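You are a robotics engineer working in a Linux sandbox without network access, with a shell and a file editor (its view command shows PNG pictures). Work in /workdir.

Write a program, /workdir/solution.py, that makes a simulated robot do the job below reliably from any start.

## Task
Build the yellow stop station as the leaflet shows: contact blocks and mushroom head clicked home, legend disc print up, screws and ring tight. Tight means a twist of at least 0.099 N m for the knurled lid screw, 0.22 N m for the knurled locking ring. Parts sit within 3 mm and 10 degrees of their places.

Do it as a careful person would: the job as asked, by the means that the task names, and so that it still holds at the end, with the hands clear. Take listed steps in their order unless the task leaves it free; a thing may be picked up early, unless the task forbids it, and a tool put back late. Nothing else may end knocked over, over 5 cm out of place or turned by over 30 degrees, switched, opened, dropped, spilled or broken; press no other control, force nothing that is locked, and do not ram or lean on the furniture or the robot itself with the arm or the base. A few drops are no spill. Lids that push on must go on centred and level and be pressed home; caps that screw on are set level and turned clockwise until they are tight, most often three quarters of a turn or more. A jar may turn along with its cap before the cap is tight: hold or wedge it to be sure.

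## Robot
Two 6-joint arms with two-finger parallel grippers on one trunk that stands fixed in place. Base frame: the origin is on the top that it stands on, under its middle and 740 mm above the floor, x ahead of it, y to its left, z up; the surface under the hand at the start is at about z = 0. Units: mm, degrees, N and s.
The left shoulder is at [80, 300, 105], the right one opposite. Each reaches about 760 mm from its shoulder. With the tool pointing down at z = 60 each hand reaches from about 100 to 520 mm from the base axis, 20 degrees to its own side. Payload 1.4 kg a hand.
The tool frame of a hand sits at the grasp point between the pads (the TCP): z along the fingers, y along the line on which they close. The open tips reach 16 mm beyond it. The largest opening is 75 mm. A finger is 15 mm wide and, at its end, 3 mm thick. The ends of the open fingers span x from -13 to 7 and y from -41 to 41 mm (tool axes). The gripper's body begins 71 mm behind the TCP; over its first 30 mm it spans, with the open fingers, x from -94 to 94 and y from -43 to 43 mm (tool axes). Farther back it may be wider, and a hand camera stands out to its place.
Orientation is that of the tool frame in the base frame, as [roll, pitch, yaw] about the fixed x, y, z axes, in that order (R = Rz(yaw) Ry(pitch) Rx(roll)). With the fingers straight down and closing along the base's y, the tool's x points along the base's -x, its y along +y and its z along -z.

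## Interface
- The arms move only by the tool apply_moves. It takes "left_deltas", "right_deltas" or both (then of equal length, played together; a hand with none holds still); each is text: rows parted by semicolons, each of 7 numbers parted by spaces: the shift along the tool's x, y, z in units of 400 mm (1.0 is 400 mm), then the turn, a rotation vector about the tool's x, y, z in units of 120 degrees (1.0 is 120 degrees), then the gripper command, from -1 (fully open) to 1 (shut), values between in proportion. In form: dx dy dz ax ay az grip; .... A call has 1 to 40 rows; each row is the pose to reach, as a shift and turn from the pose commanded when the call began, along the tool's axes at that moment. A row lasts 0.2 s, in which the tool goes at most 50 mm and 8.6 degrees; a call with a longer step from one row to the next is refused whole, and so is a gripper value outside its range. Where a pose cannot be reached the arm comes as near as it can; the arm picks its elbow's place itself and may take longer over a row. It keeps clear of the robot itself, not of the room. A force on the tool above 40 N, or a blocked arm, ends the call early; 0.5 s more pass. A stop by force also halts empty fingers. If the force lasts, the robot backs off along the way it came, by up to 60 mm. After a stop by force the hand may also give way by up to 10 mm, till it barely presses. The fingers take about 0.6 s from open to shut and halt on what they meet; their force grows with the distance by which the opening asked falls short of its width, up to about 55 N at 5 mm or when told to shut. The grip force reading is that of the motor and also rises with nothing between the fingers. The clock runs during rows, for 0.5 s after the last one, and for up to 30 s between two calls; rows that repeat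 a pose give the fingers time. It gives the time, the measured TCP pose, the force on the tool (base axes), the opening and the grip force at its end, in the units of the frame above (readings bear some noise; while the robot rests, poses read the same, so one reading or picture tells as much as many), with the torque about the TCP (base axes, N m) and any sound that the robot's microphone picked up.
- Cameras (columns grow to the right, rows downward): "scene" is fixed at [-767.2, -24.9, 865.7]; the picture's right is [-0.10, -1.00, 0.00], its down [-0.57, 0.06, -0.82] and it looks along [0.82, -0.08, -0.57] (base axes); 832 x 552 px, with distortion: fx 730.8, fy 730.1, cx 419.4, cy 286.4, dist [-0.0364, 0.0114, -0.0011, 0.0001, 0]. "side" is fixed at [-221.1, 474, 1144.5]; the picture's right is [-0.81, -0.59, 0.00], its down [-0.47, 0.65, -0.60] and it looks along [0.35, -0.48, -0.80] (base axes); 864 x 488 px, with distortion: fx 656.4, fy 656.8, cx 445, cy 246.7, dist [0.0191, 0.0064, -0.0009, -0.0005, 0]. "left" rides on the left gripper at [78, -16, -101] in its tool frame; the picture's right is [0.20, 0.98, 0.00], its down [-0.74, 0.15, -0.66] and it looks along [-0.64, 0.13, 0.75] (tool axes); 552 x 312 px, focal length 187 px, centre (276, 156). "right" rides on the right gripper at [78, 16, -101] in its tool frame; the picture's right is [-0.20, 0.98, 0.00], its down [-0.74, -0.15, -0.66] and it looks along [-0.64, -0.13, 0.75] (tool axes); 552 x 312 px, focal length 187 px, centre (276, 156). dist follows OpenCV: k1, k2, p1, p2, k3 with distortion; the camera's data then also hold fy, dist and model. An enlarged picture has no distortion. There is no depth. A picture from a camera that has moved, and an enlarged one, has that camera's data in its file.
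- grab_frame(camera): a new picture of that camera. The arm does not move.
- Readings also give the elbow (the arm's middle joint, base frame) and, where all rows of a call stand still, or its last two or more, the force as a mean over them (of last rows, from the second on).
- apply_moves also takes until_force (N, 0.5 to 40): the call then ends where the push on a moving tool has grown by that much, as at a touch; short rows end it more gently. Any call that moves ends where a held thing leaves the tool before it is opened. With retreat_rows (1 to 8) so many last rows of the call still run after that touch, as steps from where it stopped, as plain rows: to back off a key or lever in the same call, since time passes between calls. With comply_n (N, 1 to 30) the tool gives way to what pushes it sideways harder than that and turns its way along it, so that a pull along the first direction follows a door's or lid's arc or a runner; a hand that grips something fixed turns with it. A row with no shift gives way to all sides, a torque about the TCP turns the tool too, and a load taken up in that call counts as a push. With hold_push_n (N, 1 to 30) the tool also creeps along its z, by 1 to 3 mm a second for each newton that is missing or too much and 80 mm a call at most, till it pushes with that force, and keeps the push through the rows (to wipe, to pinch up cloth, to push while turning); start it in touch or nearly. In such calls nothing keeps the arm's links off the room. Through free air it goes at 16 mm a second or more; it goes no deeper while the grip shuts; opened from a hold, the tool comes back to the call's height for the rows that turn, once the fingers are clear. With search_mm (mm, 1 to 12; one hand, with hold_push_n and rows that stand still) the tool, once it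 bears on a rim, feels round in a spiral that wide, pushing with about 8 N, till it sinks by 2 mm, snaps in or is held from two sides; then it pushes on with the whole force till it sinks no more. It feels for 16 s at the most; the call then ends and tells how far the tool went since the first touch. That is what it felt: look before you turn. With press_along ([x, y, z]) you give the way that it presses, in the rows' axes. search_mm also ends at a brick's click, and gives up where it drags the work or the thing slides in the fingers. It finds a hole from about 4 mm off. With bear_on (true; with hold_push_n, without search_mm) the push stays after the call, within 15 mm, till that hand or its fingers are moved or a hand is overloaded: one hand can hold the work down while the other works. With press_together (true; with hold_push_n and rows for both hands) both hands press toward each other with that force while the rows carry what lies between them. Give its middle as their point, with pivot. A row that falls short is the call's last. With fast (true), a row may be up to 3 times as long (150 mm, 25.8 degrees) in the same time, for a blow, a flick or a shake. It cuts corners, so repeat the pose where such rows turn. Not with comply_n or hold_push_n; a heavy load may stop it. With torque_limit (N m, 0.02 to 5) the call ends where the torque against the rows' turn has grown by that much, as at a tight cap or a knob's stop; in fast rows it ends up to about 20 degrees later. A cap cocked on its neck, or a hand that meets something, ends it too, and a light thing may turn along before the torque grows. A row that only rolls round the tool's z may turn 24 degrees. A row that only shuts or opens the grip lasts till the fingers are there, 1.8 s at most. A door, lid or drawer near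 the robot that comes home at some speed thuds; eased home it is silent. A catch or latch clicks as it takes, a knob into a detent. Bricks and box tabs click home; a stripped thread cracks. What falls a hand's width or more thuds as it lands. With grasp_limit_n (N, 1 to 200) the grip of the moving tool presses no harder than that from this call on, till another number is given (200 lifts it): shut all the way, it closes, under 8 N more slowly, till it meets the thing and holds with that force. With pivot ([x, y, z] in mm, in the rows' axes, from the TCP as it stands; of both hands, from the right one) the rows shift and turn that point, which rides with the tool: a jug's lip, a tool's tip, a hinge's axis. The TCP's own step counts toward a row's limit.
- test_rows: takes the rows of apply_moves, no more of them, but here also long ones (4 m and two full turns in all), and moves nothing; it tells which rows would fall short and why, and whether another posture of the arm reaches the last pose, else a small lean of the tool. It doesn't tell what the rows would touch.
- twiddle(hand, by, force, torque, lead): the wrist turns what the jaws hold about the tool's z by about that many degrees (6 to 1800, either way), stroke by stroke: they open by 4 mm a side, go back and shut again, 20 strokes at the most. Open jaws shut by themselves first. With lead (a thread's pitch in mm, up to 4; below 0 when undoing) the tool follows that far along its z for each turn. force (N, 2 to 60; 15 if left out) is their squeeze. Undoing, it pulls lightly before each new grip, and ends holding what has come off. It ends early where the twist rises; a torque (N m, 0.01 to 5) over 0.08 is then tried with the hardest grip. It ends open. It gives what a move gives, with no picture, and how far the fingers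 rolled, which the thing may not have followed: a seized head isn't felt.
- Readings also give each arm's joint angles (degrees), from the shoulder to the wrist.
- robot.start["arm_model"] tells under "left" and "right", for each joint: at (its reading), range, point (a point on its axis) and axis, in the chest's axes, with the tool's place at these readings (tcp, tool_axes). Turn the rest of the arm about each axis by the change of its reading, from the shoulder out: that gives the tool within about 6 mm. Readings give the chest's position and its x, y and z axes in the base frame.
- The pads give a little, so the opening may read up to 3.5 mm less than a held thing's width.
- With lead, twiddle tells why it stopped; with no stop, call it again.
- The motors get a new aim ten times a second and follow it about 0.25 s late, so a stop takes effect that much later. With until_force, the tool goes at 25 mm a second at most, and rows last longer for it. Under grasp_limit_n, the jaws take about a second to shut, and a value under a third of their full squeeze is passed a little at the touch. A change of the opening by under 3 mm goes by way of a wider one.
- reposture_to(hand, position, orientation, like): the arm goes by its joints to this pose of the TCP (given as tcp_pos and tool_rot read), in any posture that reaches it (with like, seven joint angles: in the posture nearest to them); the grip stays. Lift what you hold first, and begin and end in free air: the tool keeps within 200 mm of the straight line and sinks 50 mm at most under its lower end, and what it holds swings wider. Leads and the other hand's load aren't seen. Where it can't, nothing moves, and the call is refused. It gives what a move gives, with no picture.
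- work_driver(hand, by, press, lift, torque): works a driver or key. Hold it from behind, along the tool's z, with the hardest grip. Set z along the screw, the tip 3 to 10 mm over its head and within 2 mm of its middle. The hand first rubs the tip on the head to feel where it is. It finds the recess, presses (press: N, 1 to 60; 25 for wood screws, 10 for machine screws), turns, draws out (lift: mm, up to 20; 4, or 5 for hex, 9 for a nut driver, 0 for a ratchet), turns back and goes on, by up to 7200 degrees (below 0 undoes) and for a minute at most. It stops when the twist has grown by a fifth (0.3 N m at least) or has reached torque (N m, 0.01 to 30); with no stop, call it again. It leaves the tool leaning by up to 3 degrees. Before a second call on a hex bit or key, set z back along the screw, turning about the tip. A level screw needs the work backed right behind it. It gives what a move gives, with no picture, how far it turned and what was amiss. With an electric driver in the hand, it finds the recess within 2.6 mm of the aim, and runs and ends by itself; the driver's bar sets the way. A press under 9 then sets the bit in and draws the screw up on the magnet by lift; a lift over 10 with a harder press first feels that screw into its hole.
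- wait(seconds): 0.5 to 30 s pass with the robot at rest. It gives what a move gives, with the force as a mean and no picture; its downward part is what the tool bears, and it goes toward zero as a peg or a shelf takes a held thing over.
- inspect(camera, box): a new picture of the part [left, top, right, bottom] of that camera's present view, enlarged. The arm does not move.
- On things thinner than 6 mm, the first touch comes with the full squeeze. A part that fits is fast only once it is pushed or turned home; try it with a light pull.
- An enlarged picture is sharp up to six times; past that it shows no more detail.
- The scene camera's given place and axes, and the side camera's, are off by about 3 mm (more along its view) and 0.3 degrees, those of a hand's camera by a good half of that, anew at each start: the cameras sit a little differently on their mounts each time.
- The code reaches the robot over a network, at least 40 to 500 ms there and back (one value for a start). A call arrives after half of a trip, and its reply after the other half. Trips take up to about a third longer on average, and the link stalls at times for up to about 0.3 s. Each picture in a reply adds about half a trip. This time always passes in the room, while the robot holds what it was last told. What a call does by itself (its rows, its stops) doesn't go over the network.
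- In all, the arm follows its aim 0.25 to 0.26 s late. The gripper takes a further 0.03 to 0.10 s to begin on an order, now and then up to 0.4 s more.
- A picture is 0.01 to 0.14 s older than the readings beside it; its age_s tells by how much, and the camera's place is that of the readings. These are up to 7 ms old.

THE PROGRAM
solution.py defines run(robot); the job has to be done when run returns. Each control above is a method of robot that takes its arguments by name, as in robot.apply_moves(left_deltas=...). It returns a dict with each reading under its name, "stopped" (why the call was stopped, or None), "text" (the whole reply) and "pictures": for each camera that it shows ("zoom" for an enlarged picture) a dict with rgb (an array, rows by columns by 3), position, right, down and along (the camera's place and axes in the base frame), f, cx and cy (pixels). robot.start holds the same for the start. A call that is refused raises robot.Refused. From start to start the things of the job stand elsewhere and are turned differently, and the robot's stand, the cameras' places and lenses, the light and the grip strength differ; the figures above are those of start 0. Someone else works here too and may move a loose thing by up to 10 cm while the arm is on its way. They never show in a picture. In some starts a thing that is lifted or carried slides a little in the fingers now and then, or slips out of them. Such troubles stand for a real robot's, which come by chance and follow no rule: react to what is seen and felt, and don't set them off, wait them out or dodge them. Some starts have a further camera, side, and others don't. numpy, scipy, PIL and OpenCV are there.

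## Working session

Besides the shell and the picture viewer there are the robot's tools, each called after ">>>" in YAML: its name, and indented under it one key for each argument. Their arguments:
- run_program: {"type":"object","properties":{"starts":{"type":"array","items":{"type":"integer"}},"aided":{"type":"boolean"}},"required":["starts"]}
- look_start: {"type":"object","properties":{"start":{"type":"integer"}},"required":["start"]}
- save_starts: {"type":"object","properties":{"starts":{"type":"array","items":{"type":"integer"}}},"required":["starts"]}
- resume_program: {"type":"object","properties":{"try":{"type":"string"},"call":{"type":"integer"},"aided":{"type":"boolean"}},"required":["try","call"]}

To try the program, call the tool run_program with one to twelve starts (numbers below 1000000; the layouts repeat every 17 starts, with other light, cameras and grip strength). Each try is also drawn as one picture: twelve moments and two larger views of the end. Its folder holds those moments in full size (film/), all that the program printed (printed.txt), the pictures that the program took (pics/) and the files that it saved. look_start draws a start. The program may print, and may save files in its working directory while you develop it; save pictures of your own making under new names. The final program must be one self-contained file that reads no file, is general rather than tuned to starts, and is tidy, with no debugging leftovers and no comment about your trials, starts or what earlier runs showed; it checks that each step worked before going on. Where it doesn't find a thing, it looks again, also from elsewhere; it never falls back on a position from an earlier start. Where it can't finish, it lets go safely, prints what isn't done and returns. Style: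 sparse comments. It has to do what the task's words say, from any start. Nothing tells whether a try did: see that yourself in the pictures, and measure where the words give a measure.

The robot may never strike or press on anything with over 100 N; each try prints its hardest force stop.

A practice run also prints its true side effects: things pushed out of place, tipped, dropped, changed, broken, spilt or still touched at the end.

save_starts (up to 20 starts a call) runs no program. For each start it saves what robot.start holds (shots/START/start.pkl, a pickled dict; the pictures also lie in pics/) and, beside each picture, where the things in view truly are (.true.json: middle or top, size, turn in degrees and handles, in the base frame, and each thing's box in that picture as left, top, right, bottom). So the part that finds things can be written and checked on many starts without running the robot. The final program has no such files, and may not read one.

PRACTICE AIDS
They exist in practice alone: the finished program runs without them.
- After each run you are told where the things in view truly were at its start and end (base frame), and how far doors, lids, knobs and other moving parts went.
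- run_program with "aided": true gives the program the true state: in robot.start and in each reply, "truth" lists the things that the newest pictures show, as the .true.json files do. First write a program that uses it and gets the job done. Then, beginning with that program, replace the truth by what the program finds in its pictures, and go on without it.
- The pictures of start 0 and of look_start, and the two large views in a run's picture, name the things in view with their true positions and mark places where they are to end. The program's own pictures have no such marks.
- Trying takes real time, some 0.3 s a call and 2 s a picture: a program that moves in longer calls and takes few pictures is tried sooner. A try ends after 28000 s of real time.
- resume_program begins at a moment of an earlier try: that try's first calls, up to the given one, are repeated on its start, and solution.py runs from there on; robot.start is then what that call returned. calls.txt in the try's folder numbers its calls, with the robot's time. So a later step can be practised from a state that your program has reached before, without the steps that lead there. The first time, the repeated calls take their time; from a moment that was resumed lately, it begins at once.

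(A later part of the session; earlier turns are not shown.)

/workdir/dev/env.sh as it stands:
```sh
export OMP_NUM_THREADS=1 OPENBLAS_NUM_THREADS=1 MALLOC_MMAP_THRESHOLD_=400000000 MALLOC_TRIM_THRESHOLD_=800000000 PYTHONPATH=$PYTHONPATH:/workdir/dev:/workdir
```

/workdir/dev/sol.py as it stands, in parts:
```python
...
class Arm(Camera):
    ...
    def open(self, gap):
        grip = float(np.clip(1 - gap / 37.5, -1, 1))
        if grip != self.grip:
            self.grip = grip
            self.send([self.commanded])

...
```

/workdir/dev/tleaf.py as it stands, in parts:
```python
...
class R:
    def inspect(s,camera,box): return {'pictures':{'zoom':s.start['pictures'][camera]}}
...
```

```bash
cd /workdir && . dev/env.sh && python3 - <<'E'
from PIL import Image
im=Image.open('runs/066_start6012/film.png'); print(im.size)
im=Image.open('runs/066_start6012/film/11_1203s.png'); print(im.size)
E
ls runs/066_start6012/pics | wc -l; ls runs/066_start6012/pics | tail -4; cat dev/sheet.py
```

```text
(1280, 1000)
(640, 400)
454
685_zoom.json
685_zoom.png
689_zoom.json
689_zoom.png
import sys,glob,os,json
from PIL import Image,ImageDraw
d=sorted(glob.glob('/workdir/runs/*start'+sys.argv[1]))[-1]; t0,t1,n=float(sys.argv[2]),float(sys.argv[3]),int(sys.argv[4]); cols=int(sys.argv[5]) if len(sys.argv)>5 else 4
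T={int(l.split()[0]):float(l.split()[1]) for l in open(d+'/calls.txt')}
F=[(f,int(os.path.basename(f)[:3])) for f in sorted(glob.glob(d+'/pics/*zoom.png'))]
F=[(f,k) for f,k in F if t0<=T.get(k,0)<=t1 and (len(sys.argv)>6 or Image.open(f).width==552)]
F=[F[round(i*(len(F)-1)/max(n-1,1))] for i in range(n)] if len(F)>n else F
w=1656//cols;h=w*312//552
W=Image.new('RGB',(w*cols,h*((len(F)+cols-1)//cols)))
for i,(f,k) in enumerate(F):
    im=Image.open(f).convert('RGB').resize((w,h),Image.LANCZOS);ImageDraw.Draw(im).text((3,3),'%d t=%.0f'%(k,T[k]),fill=(255,0,0));W.paste(im,(w*(i%cols),h*(i//cols)))
W.save(os.environ.get('OUT','/tmp/m.png'))
```

View /workdir/runs/066_start6012/film.png

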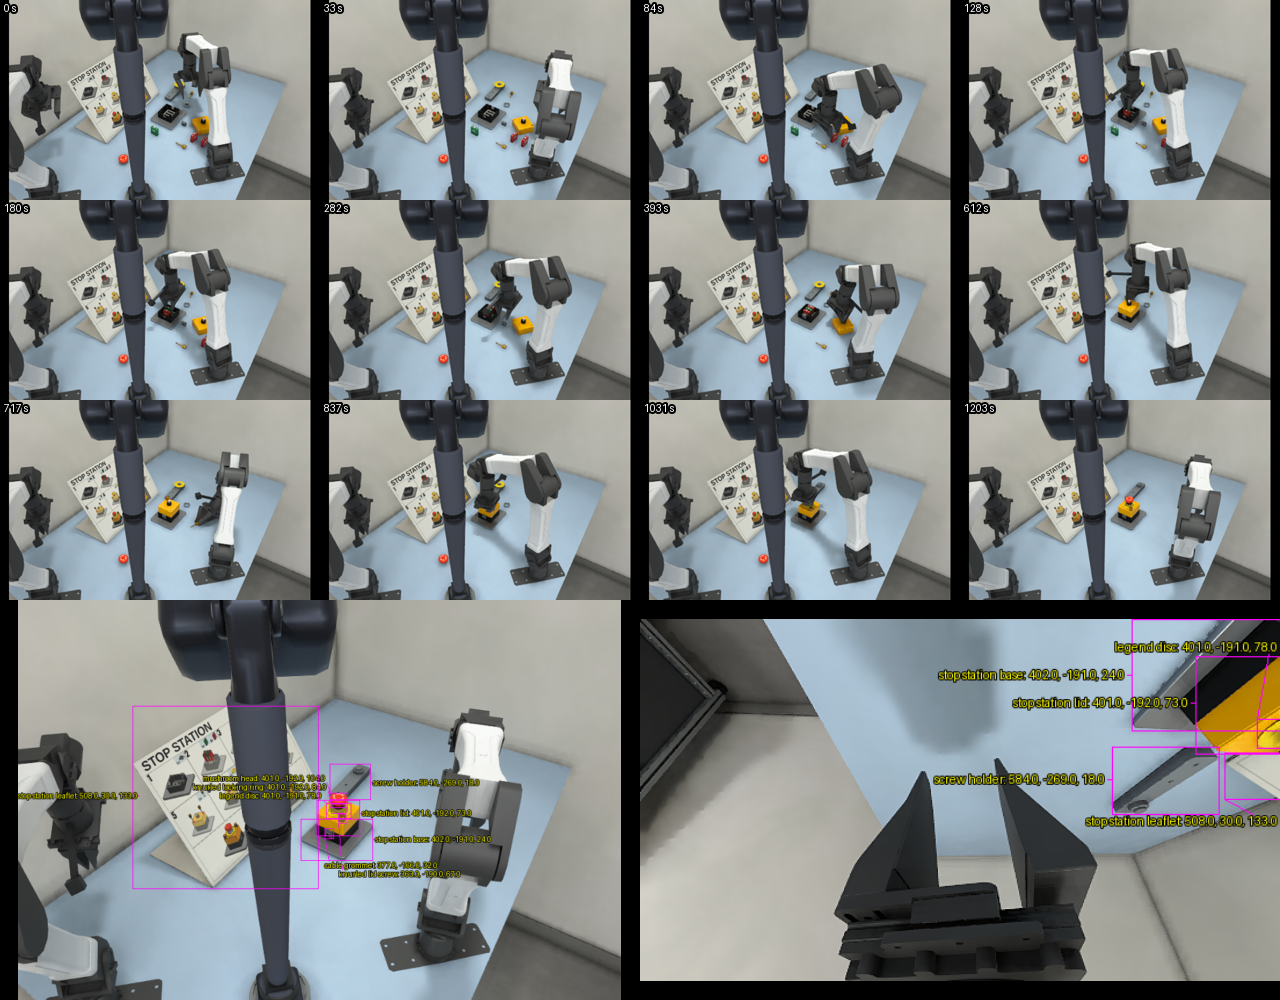

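```bash
cd /workdir && . dev/env.sh && python3 dev/sheet.py 6012 90 330 30 6 && cat > dev/ends.py <<'E'
import sys,glob,os
from PIL import Image,ImageDraw
D=sorted(glob.glob('/workdir/runs/%s_start*'%sys.argv[1])); back=int(sys.argv[2]) if len(sys.argv)>2 else 4
cols=4;w=414;h=234
W=Image.new('RGB',(w*cols,h*((len(D)+cols-1)//cols)))
for i,d in enumerate(D):
    F=sorted(glob.glob(d+'/pics/*zoom.png'),key=lambda f:int(os.path.basename(f).split('_')[0]))
    F=[f for f in F if Image.open(f).width==552]
    im=Image.open(F[-back]).convert('RGB').resize((w,h),Image.LANCZOS);ImageDraw.Draw(im).text((3,3),d[-4:],fill=(255,0,0));W.paste(im,(w*(i%cols),h*(i//cols)))
W.save('/tmp/e.png')
E
python3 dev/ends.py 066 4
```

```text
(no output)
```

View /tmp/m.png

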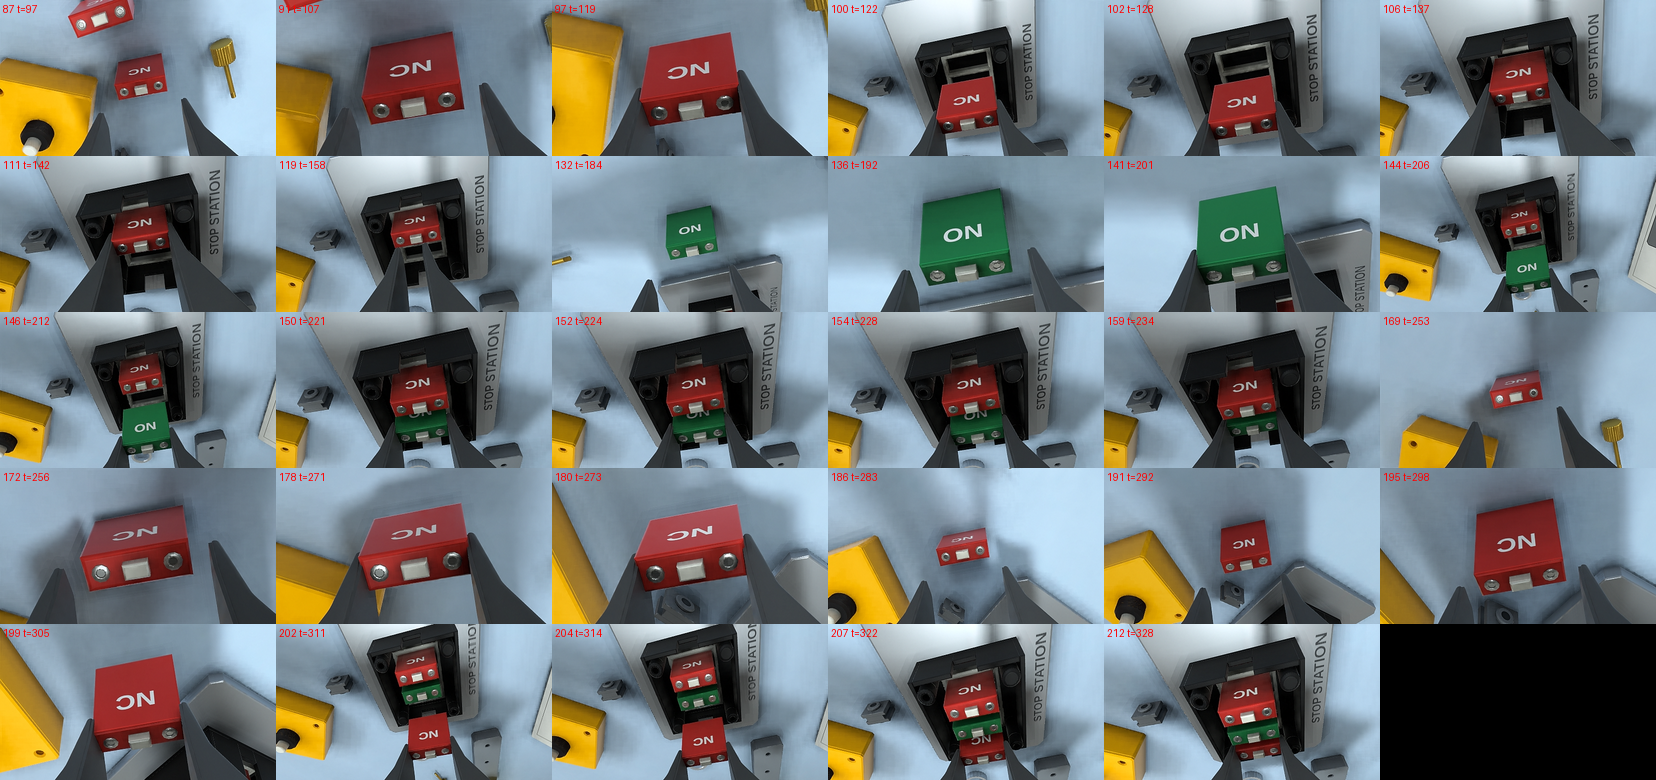

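View /tmp/e.png

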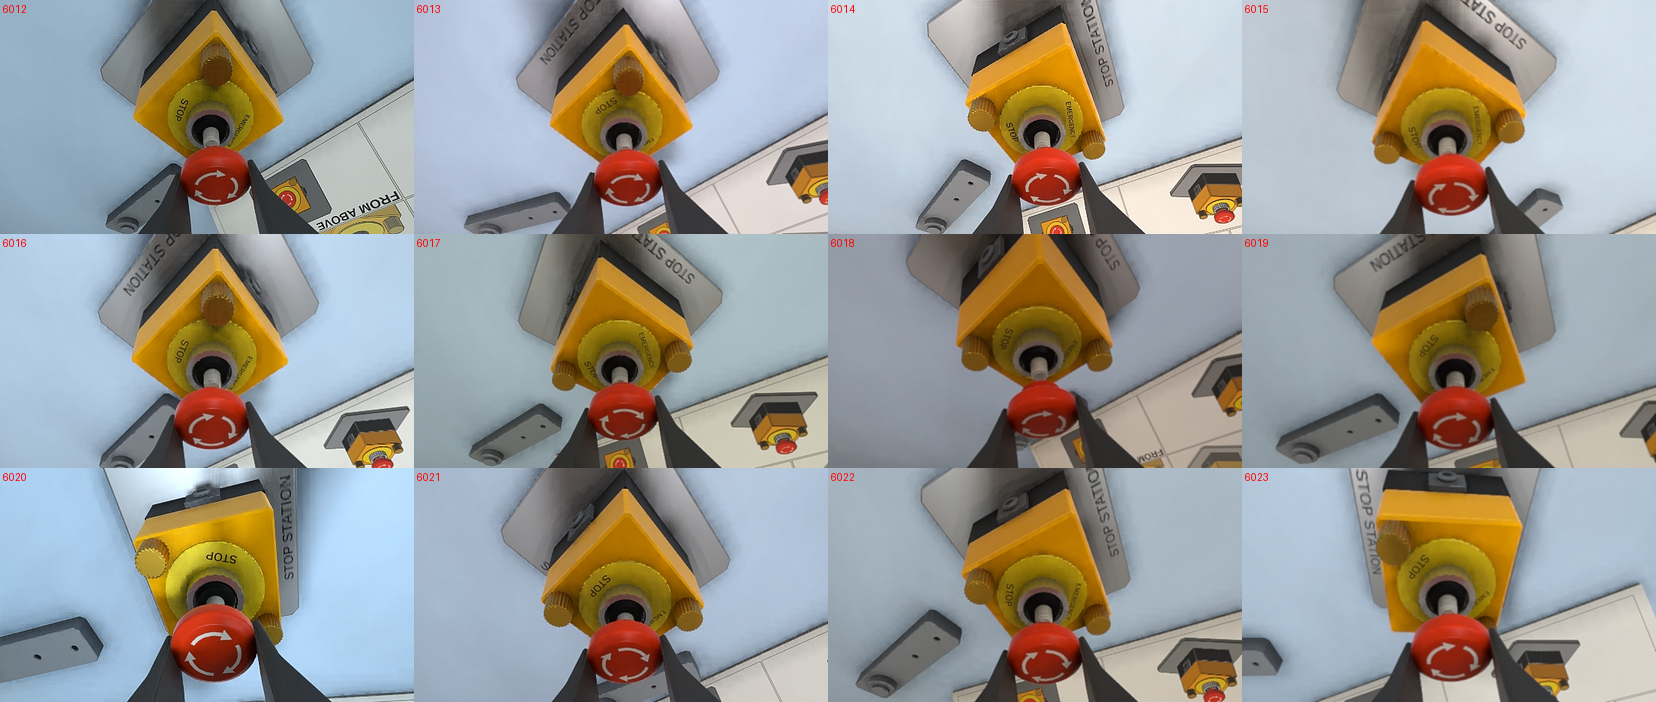

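```bash
cd /workdir && sed -n 92,122p runs/066_start6012/calls.txt | cut -c1-150; ls runs/066_start6012/pics | grep png | awk -F_ '$1>=95 && $1<=135' | tr '\n' ' '; echo; grep -c inspect runs/066_start6012/calls.txt; ls runs/066_start6012/pics/*zoom.png | wc -l; ls runs/066_start6012/pics/*zoom.png | grep -n "111_\|119_"; grep inspect runs/066_start6012/calls.txt | cat -n | sed -n 40,70p; sed -n 760,900p solution.py
```

```text
92 109.8 s apply_moves
93 111.2 s apply_moves
94 111.6 s inspect
95 113.7 s apply_moves
96 117.2 s apply_moves
97 119.1 s apply_moves
98 120.3 s apply_moves
99 121.5 s apply_moves
100 122.0 s inspect
101 125.7 s apply_moves
102 128.2 s apply_moves
103 131.0 s apply_moves
104 132.5 s apply_moves
105 135.2 s apply_moves
106 137.1 s apply_moves
107 137.4 s inspect
108 138.1 s inspect
109 140.8 s apply_moves
110 142.1 s apply_moves
111 142.5 s inspect
112 144.6 s apply_moves
113 147.2 s apply_moves
114 147.6 s inspect
115 150.5 s apply_moves
116 152.4 s apply_moves
117 155.0 s apply_moves
118 155.4 s inspect
119 158.5 s apply_moves
120 158.8 s inspect
121 161.3 s apply_moves
122 161.7 s inspect
097_zoom.png 100_zoom.png 102_zoom.png 106_zoom.png 111_zoom.png 119_zoom.png 128_zoom.png 129_zoom.png 132_zoom.png 
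223
223
65:runs/066_start6012/pics/111_zoom.png
66:runs/066_start6012/pics/119_zoom.png
    40	49 40.8 s inspect
    41	50 41.3 s inspect
    42	51 42.0 s inspect
    43	52 42.6 s inspect
    44	53 43.1 s inspect
    45	55 47.4 s inspect
    46	56 47.9 s inspect
    47	58 53.9 s inspect
    48	59 54.5 s inspect
    49	61 58.6 s inspect
    50	62 59.2 s inspect
    51	65 63.6 s inspect
    52	66 64.2 s inspect
    53	67 64.8 s inspect
    54	68 65.4 s inspect
    55	69 66.0 s inspect
    56	70 66.7 s inspect
    57	71 67.4 s inspect
    58	72 67.9 s inspect
    59	75 73.3 s inspect
    60	78 78.6 s inspect
    61	83 87.9 s inspect
    62	85 94.0 s inspect
    63	87 96.8 s inspect
    64	90 104.0 s inspect
    65	94 111.6 s inspect
    66	100 122.0 s inspect
    67	107 137.4 s inspect
    68	108 138.1 s inspect
    69	111 142.5 s inspect
    70	114 147.6 s inspect
        rows = np.stack([np.interp(eased(way[-1]) * way[-1], way, angles) for angles in path.T], 1)
        return rows + SLACK * np.tanh(np.diff(rows, axis=0, prepend=path[:1]) / 0.05)

    def learn(self, goal):
        """Puts half of what a free move has missed down to sag, which later commands then make up for."""
        self.command = forward(self.name, self.commanded + 0.5 * np.clip(self.joints - goal, -2 * SLACK, 2 * SLACK))

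    def line(self, start, end):
        path = self.joints_for(np.array([blend(start, end, share) for share in np.linspace(0, 1, 12)]))
        if np.isnan(path).any():
            raise Trouble("a pose is out of reach")
        return np.clip(path, LOWEST + 0.8, HIGHEST - 0.8)

    def glide(self, *poses, speed=0.4):
        """Moves the tool along straight lines through the poses."""
        lines = [self.line(a, b) for a, b in zip((self.pose,) + poses, poses)]
        if self.send(np.concatenate([self.rows_along(line, speed) for line in lines])):
            self.learn(lines[-1][-1])

    def settle(self, pose, rows=12):
        """Rocks the joints about a nearby pose, less and less, so that friction leaves them in its middle."""
        goal = np.clip(self.joints_for(pose), LOWEST + 1, HIGHEST - 1)
        swing = np.linspace(1.7, 0.7, rows) * (-1)**np.arange(rows)
        if self.send(goal + np.r_[swing, 0][:, None] * ROCK):
            self.learn(goal)

    def travel(self, goal, gap=None):
        """Goes round whatever is in the way to a pose or to joint angles, with the fingers at a gap."""
        goal = self.joints_for(goal) if np.ndim(goal) == 2 else goal
        if np.isnan(goal).any():
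            raise Trouble("a pose is out of reach")
        path = Space(self.world, self).route(np.clip(goal, LOWEST + 1, HIGHEST - 1), self.gap, self.cargo)
        if not self.send(self.rows_along(path, 0.7 if self.load else 1.0)):
            raise Trouble("the arm was stopped on its way")
        self.learn(path[-1])
        if gap is not None and not self.load:
            self.open(gap)

    def sink(self, pose, speed=12.0):
        """Moves slowly to a pose with rocking joints, so that what the hand holds can find its own way."""
        path, rows = self.line(self.pose, pose), 4 + int(norm((pose - self.pose)[:3, 3]) / (0.2 * speed))
        shares = np.minimum(np.arange(1, rows + 1) / (rows - 3), 1)
        path = np.stack([np.interp(shares, np.linspace(0, 1, len(path)), angles) for angles in path.T], 1)
        path += 0.5 * SLACK * np.tanh((path[-1] - path[0]) / 0.3)
        return self.send(np.r_[path + 0.9 * (-1)**np.arange(rows)[:, None] * ROCK, path[-1:]])

    def lowest_tip(self, pose):
        corners = move(pose, list(itertools.product((6, -6), (self.gap / 2, -self.gap / 2), [TIP])))
        return corners[corners[:, 2].argmin()]

    def feel_table(self, pose):
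        """Touches the table under a pose with the fingertips, which tells how high the hand is."""
        for depth in (3, 6):
            played = self.sink(shift(z=-depth - self.lowest_tip(pose)[2]) @ pose)
            tip = self.lowest_tip(self.pose)
            if not played or tip[2] > 3:
                return
            if tip[2] > 1.5 - depth:
                return self.belief.observe(self.belief.matrix(self.terms(shift(*tip))[1:])[2], tip[2], 0.3)

    def lead(self, point, force):
        """How far the commands have to run ahead of the joints to press straight down on a point."""
        J = jacobian(self.name, self.joints + self.errors(self.joints), shift(*point - self.belief.mean[self.stand]))
        return -force / 1000 * np.degrees(J[2]) / STIFFNESS

    def press(self, point, force):
        """Presses on a point that the tool already bears on, then lets up to a light push."""
        start, lead = self.commanded, self.lead(point, force)
        lead += SLACK * np.tanh(lead)
        shares = np.r_[np.linspace(0.12, 1, 8), 1, 1][:, None]
        self.send(np.clip(start + shares * (self.joints + lead - start), LOWEST, HIGHEST))
        self.send(np.linspace(self.commanded, self.joints + 0.3 * lead, 4)[1:])

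    def open(self, gap):
        grip = float(np.clip(1 - gap / 37.5, -1, 1))
        if grip != self.grip:
            self.grip = grip
            self.send([self.commanded])

    def shut(self, force=200):
        self.grip = 1.0
        self.send([self.commanded], grasp_limit_n=force)


# ---------------------------------------------------------------------------------------------- kinds of things

TIP = 14.1  # how far the fingertips reach beyond the tool point
PADS = shift(z=TIP - 3)
Body = collections.namedtuple("Body", "pose half corner ball")
# skew: how far the closing jaws can turn the part. give: how far the fingertips may stay short of the pose.
Grasp = collections.namedtuple("Grasp", "pose width cost skew give", defaults=(0, 0, 0))
Sign = collections.namedtuple("Sign", "colour material height radius")  # the patch that gives a thing away
LEAFLET_BOARD = shift(y=-96) @ turn("x", -30)
PEG = shift(45)  # where on the holder the disc lies
LEANS = (-35, -25, -12, 0, 12, 22, 32, 40, 46, 50)
ROUGH = 4.0  # the cost of a grasp that only serves to fetch or turn a part


def slab(x0, x1, y0, y1, z0, z1, corner=0.0, at=np.eye(4)):
    low, high = np.array([x0, y0, z0]), np.array([x1, y1, z1])
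    return Body(at @ shift(*(low + high) / 2), (high - low) / 2, corner, 0)


def post(radius, z0, z1, at=np.eye(4)):
    return slab(-radius, radius, -radius, radius, z0, z1, radius, at)


def carried(bodies, pose):
    return [body._replace(pose=pose @ body.pose) for body in bodies]


def pinch(height, azimuth, lean):
    """A tool pose with the pads over the origin and their lowest corner at a height."""
    drop = 3 * np.cos(np.radians(lean)) + 6 * abs(np.sin(np.radians(lean)))
    return shift(z=height + drop) @ turn("z", azimuth) @ turn("y", 180 - lean) @ inv(PADS)


def pinches(width, height, azimuths=(0,), rest=np.eye(4), leans=LEANS, **terms):
    return [Grasp(inv(rest) @ pinch(height, azimuth, lean), width, **terms) for azimuth in azimuths for lean in leans]


def rough(width, height, azimuths, rest=np.eye(4)):
    return pinches(width, height, azimuths, rest, (-40,) + LEANS, cost=ROUGH, skew=15, give=5)


def tipped(axis, degrees, centre, height):
    """A part turned about a point of its own axis, which then stands at a height over the origin."""
    return shift(z=height) @ turn(axis, degrees) @ shift(z=-centre)


class Kind:
    """fold: in how many turns about z it looks the same. rests: the ways in which it can lie, the usual one first.
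    least: the share of its outline that a picture has to show."""

    def __init__(self, name, solids, bodies, sign=None, fold=1, grasps=(), rests=(np.eye(4),), least=0.58):
        self.name, self.model, self.bodies, self.grasps, self.rests = name, Model(solids), bodies, grasps, rests
        self.sign, self.least = sign, least
        self.turns, self.round = turn("z", np.arange(fold) * 360 / fold), fold > 2
        balls = []
        for pose, half, corner, _ in bodies if grasps else []:
            grid = np.array(list(itertools.product(*(np.linspace(-h, h, 2 + int(h / 8)) for h in half))))
```

```bash
cd /workdir && cp solution.py old/final_066.py && cat > solution.py <<'E'
import re


def run(robot):
    print(robot.start.get("clock"), re.findall(r".*heard.*", robot.start["text"]), robot.start.get("right_contact_force"), robot.start.get("right_finger_gap"))
E
```

```text
(no output)
```

>>> resume_program:
  try: "066_start6012"
  call: 103

```text
start 6012: the program ran to its end; ended at 131 s after 0 calls; force stops 0; side effects: sb block2 is still touched; picture: runs/067_start6012/film.png
truly, at the start (base frame, mm): stop station base middle [403.0, -191.0, 24.0], turned 134.0 degrees; cable grommet middle [353.0, -16.0, 10.0], turned 43.0 degrees; cable grommet middle [334.0, -247.0, 10.0], turned 132.0 degrees; stop station lid middle [300.0, -324.0, 30.0], turned -174.0 degrees; legend disc middle [616.0, -300.0, 31.0], turned -44.0 degrees; contact block middle [204.0, -299.0, 22.0], turned -143.0 degrees; contact block middle [307.0, -106.0, 22.0], turned -49.0 degrees; contact block middle [236.0, -263.0, 22.0], turned -148.0 degrees; knurled lid screw middle [217.0, -199.0, 8.0], turned -45.0 degrees; knurled lid screw middle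 [538.0, -345.0, 8.0], turned 61.0 degrees; knurled locking ring middle [467.0, -300.0, 5.0], turned 164.0 degrees; mushroom head middle [188.0, 41.0, 11.0], turned 78.0 degrees; screw holder middle [584.0, -269.0, 18.0], turned -44.0 degrees; stop station leaflet middle [508.0, 30.0, 133.0], turned -43.0 degrees
truly, at the end (base frame, mm): stop station base middle [403.0, -191.0, 24.0], turned 134.0 degrees; cable grommet middle [353.0, -16.0, 10.0], turned 43.0 degrees; cable grommet middle [334.0, -247.0, 10.0], turned 132.0 degrees; stop station lid middle [300.0, -324.0, 30.0], turned -174.0 degrees; legend disc middle [616.0, -300.0, 31.0], turned -44.0 degrees; contact block middle [204.0, -299.0, 22.0], turned -143.0 degrees; contact block middle [307.0, -106.0, 22.0], turned -49.0 degrees; contact block middle [391.0, -178.0, 35.0], turned 134.0 degrees; knurled lid screw middle [217.0, -199.0, 8.0], turned -45.0 degrees; knurled lid screw middle [538.0, -345.0, 8.0], turned 61.0 degrees; knurled locking ring middle [467.0, -300.0, 5.0], turned 164.0 degrees; mushroom head middle [188.0, 41.0, 11.0], turned 78.0 degrees; screw holder middle [584.0, -269.0, 18.0], turned -44.0 degrees; stop station leaflet middle [508.0, 30.0, 133.0], turned -43.0 degrees
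131.0 ['heard: snap'] [0.2, -0.6, 17.5] 13.9
```

>>> resume_program:
  try: "066_start6012"
  call: 96

```text
start 6012: the program ran to its end; ended at 117 s after 0 calls; force stops 0; side effects: none; picture: runs/068_start6012/film.png
truly, at the start (base frame, mm): stop station base middle [403.0, -191.0, 24.0], turned 134.0 degrees; cable grommet middle [353.0, -16.0, 10.0], turned 43.0 degrees; cable grommet middle [334.0, -247.0, 10.0], turned 132.0 degrees; stop station lid middle [300.0, -324.0, 30.0], turned -174.0 degrees; legend disc middle [616.0, -300.0, 31.0], turned -44.0 degrees; contact block middle [204.0, -299.0, 22.0], turned -143.0 degrees; contact block middle [307.0, -106.0, 22.0], turned -49.0 degrees; contact block middle [236.0, -263.0, 22.0], turned -148.0 degrees; knurled lid screw middle [217.0, -199.0, 8.0], turned -45.0 degrees; knurled lid screw middle [538.0, -345.0, 8.0], turned 61.0 degrees; knurled locking ring middle [467.0, -300.0, 5.0], turned 164.0 degrees; mushroom head middle [188.0, 41.0, 11.0], turned 78.0 degrees; screw holder middle [584.0, -269.0, 18.0], turned -44.0 degrees; stop station leaflet middle [508.0, 30.0, 133.0], turned -43.0 degrees
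truly, at the end (base frame, mm): stop station base middle [403.0, -191.0, 24.0], turned 134.0 degrees; cable grommet middle [353.0, -16.0, 10.0], turned 43.0 degrees; cable grommet middle [334.0, -247.0, 10.0], turned 132.0 degrees; stop station lid middle [300.0, -324.0, 30.0], turned -174.0 degrees; legend disc middle [616.0, -300.0, 31.0], turned -44.0 degrees; contact block middle [204.0, -299.0, 22.0], turned -143.0 degrees; contact block middle [307.0, -106.0, 22.0], turned -49.0 degrees; contact block middle [391.0, -178.0, 35.0], turned 134.0 degrees; knurled lid screw middle [217.0, -199.0, 8.0], turned -45.0 degrees; knurled lid screw middle [538.0, -345.0, 8.0], turned 61.0 degrees; knurled locking ring middle [467.0, -300.0, 5.0], turned 164.0 degrees; mushroom head middle [188.0, 41.0, 11.0], turned 78.0 degrees; screw holder middle [584.0, -269.0, 18.0], turned -44.0 degrees; stop station leaflet middle [508.0, 30.0, 133.0], turned -43.0 degrees
117.2 [] [0.7, 0.4, -0.5] 40.0
```

>>> resume_program:
  try: "066_start6012"
  call: 95

```text
start 6012: the program ran to its end; ended at 114 s after 0 calls; force stops 0; side effects: none; picture: runs/069_start6012/film.png
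truly, at the start (base frame, mm): stop station base middle [403.0, -191.0, 24.0], turned 134.0 degrees; cable grommet middle [353.0, -16.0, 10.0], turned 43.0 degrees; cable grommet middle [334.0, -247.0, 10.0], turned 132.0 degrees; stop station lid middle [300.0, -324.0, 30.0], turned -174.0 degrees; legend disc middle [616.0, -300.0, 31.0], turned -44.0 degrees; contact block middle [204.0, -299.0, 22.0], turned -143.0 degrees; contact block middle [307.0, -106.0, 22.0], turned -49.0 degrees; contact block middle [236.0, -263.0, 22.0], turned -148.0 degrees; knurled lid screw middle [217.0, -199.0, 8.0], turned -45.0 degrees; knurled lid screw middle [538.0, -345.0, 8.0], turned 61.0 degrees; knurled locking ring middle [467.0, -300.0, 5.0], turned 164.0 degrees; mushroom head middle [188.0, 41.0, 11.0], turned 78.0 degrees; screw holder middle [584.0, -269.0, 18.0], turned -44.0 degrees; stop station leaflet middle [508.0, 30.0, 133.0], turned -43.0 degrees
truly, at the end (base frame, mm): stop station base middle [403.0, -191.0, 24.0], turned 134.0 degrees; cable grommet middle [353.0, -16.0, 10.0], turned 43.0 degrees; cable grommet middle [334.0, -247.0, 10.0], turned 132.0 degrees; stop station lid middle [300.0, -324.0, 30.0], turned -174.0 degrees; legend disc middle [616.0, -300.0, 31.0], turned -44.0 degrees; contact block middle [204.0, -299.0, 22.0], turned -143.0 degrees; contact block middle [307.0, -106.0, 22.0], turned -49.0 degrees; contact block middle [391.0, -178.0, 35.0], turned 134.0 degrees; knurled lid screw middle [217.0, -199.0, 8.0], turned -45.0 degrees; knurled lid screw middle [538.0, -345.0, 8.0], turned 61.0 degrees; knurled locking ring middle [467.0, -300.0, 5.0], turned 164.0 degrees; mushroom head middle [188.0, 41.0, 11.0], turned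 78.0 degrees; screw holder middle [584.0, -269.0, 18.0], turned -44.0 degrees; stop station leaflet middle [508.0, 30.0, 133.0], turned -43.0 degrees
113.7 ['heard: pop'] [1.5, 0.1, 0.6] 39.9
```

```bash
cd /workdir && cp solution.py dev/hear.py && cp old/final_066.py solution.py
```

```text
(no output)
```

```bash
cd /workdir && cat > solution.py <<'E'
def run(robot):
    reply = robot.inspect(camera="right", box=[100, 50, 400, 220])
    print(repr(reply["text"][:500]), list(reply))
E
```

```text
(no output)
```

>>> resume_program:
  try: "066_start6012"
  call: 95

```text
start 6012: the program ran to its end; ended at 114 s after 1 calls; force stops 0; side effects: none; picture: runs/070_start6012/film.png
truly, at the start (base frame, mm): stop station base middle [403.0, -191.0, 24.0], turned 134.0 degrees; cable grommet middle [353.0, -16.0, 10.0], turned 43.0 degrees; cable grommet middle [334.0, -247.0, 10.0], turned 132.0 degrees; stop station lid middle [300.0, -324.0, 30.0], turned -174.0 degrees; legend disc middle [616.0, -300.0, 31.0], turned -44.0 degrees; contact block middle [204.0, -299.0, 22.0], turned -143.0 degrees; contact block middle [307.0, -106.0, 22.0], turned -49.0 degrees; contact block middle [236.0, -263.0, 22.0], turned -148.0 degrees; knurled lid screw middle [217.0, -199.0, 8.0], turned -45.0 degrees; knurled lid screw middle [538.0, -345.0, 8.0], turned 61.0 degrees; knurled locking ring middle [467.0, -300.0, 5.0], turned 164.0 degrees; mushroom head middle [188.0, 41.0, 11.0], turned 78.0 degrees; screw holder middle [584.0, -269.0, 18.0], turned -44.0 degrees; stop station leaflet middle [508.0, 30.0, 133.0], turned -43.0 degrees
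truly, at the end (base frame, mm): stop station base middle [403.0, -191.0, 24.0], turned 134.0 degrees; cable grommet middle [353.0, -16.0, 10.0], turned 43.0 degrees; cable grommet middle [334.0, -247.0, 10.0], turned 132.0 degrees; stop station lid middle [300.0, -324.0, 30.0], turned -174.0 degrees; legend disc middle [616.0, -300.0, 31.0], turned -44.0 degrees; contact block middle [204.0, -299.0, 22.0], turned -143.0 degrees; contact block middle [307.0, -106.0, 22.0], turned -49.0 degrees; contact block middle [391.0, -178.0, 35.0], turned 134.0 degrees; knurled lid screw middle [217.0, -199.0, 8.0], turned -45.0 degrees; knurled lid screw middle [538.0, -345.0, 8.0], turned 61.0 degrees; knurled locking ring middle [467.0, -300.0, 5.0], turned 164.0 degrees; mushroom head middle [188.0, 41.0, 11.0], turned 78.0 degrees; screw holder middle [584.0, -269.0, 18.0], turned -44.0 degrees; stop station leaflet middle [508.0, 30.0, 133.0], turned -43.0 degrees
'1.84 times; it has an f, cx and cy of its own' ['stopped', 'text', '1.84 times; it has an f, cx and cy of its own', 'pictures']
```

```bash
cd /workdir && cp old/final_066.py solution.py && cmp solution.py runs/066_start6012/solution.py && echo restored
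```

```text
restored
```

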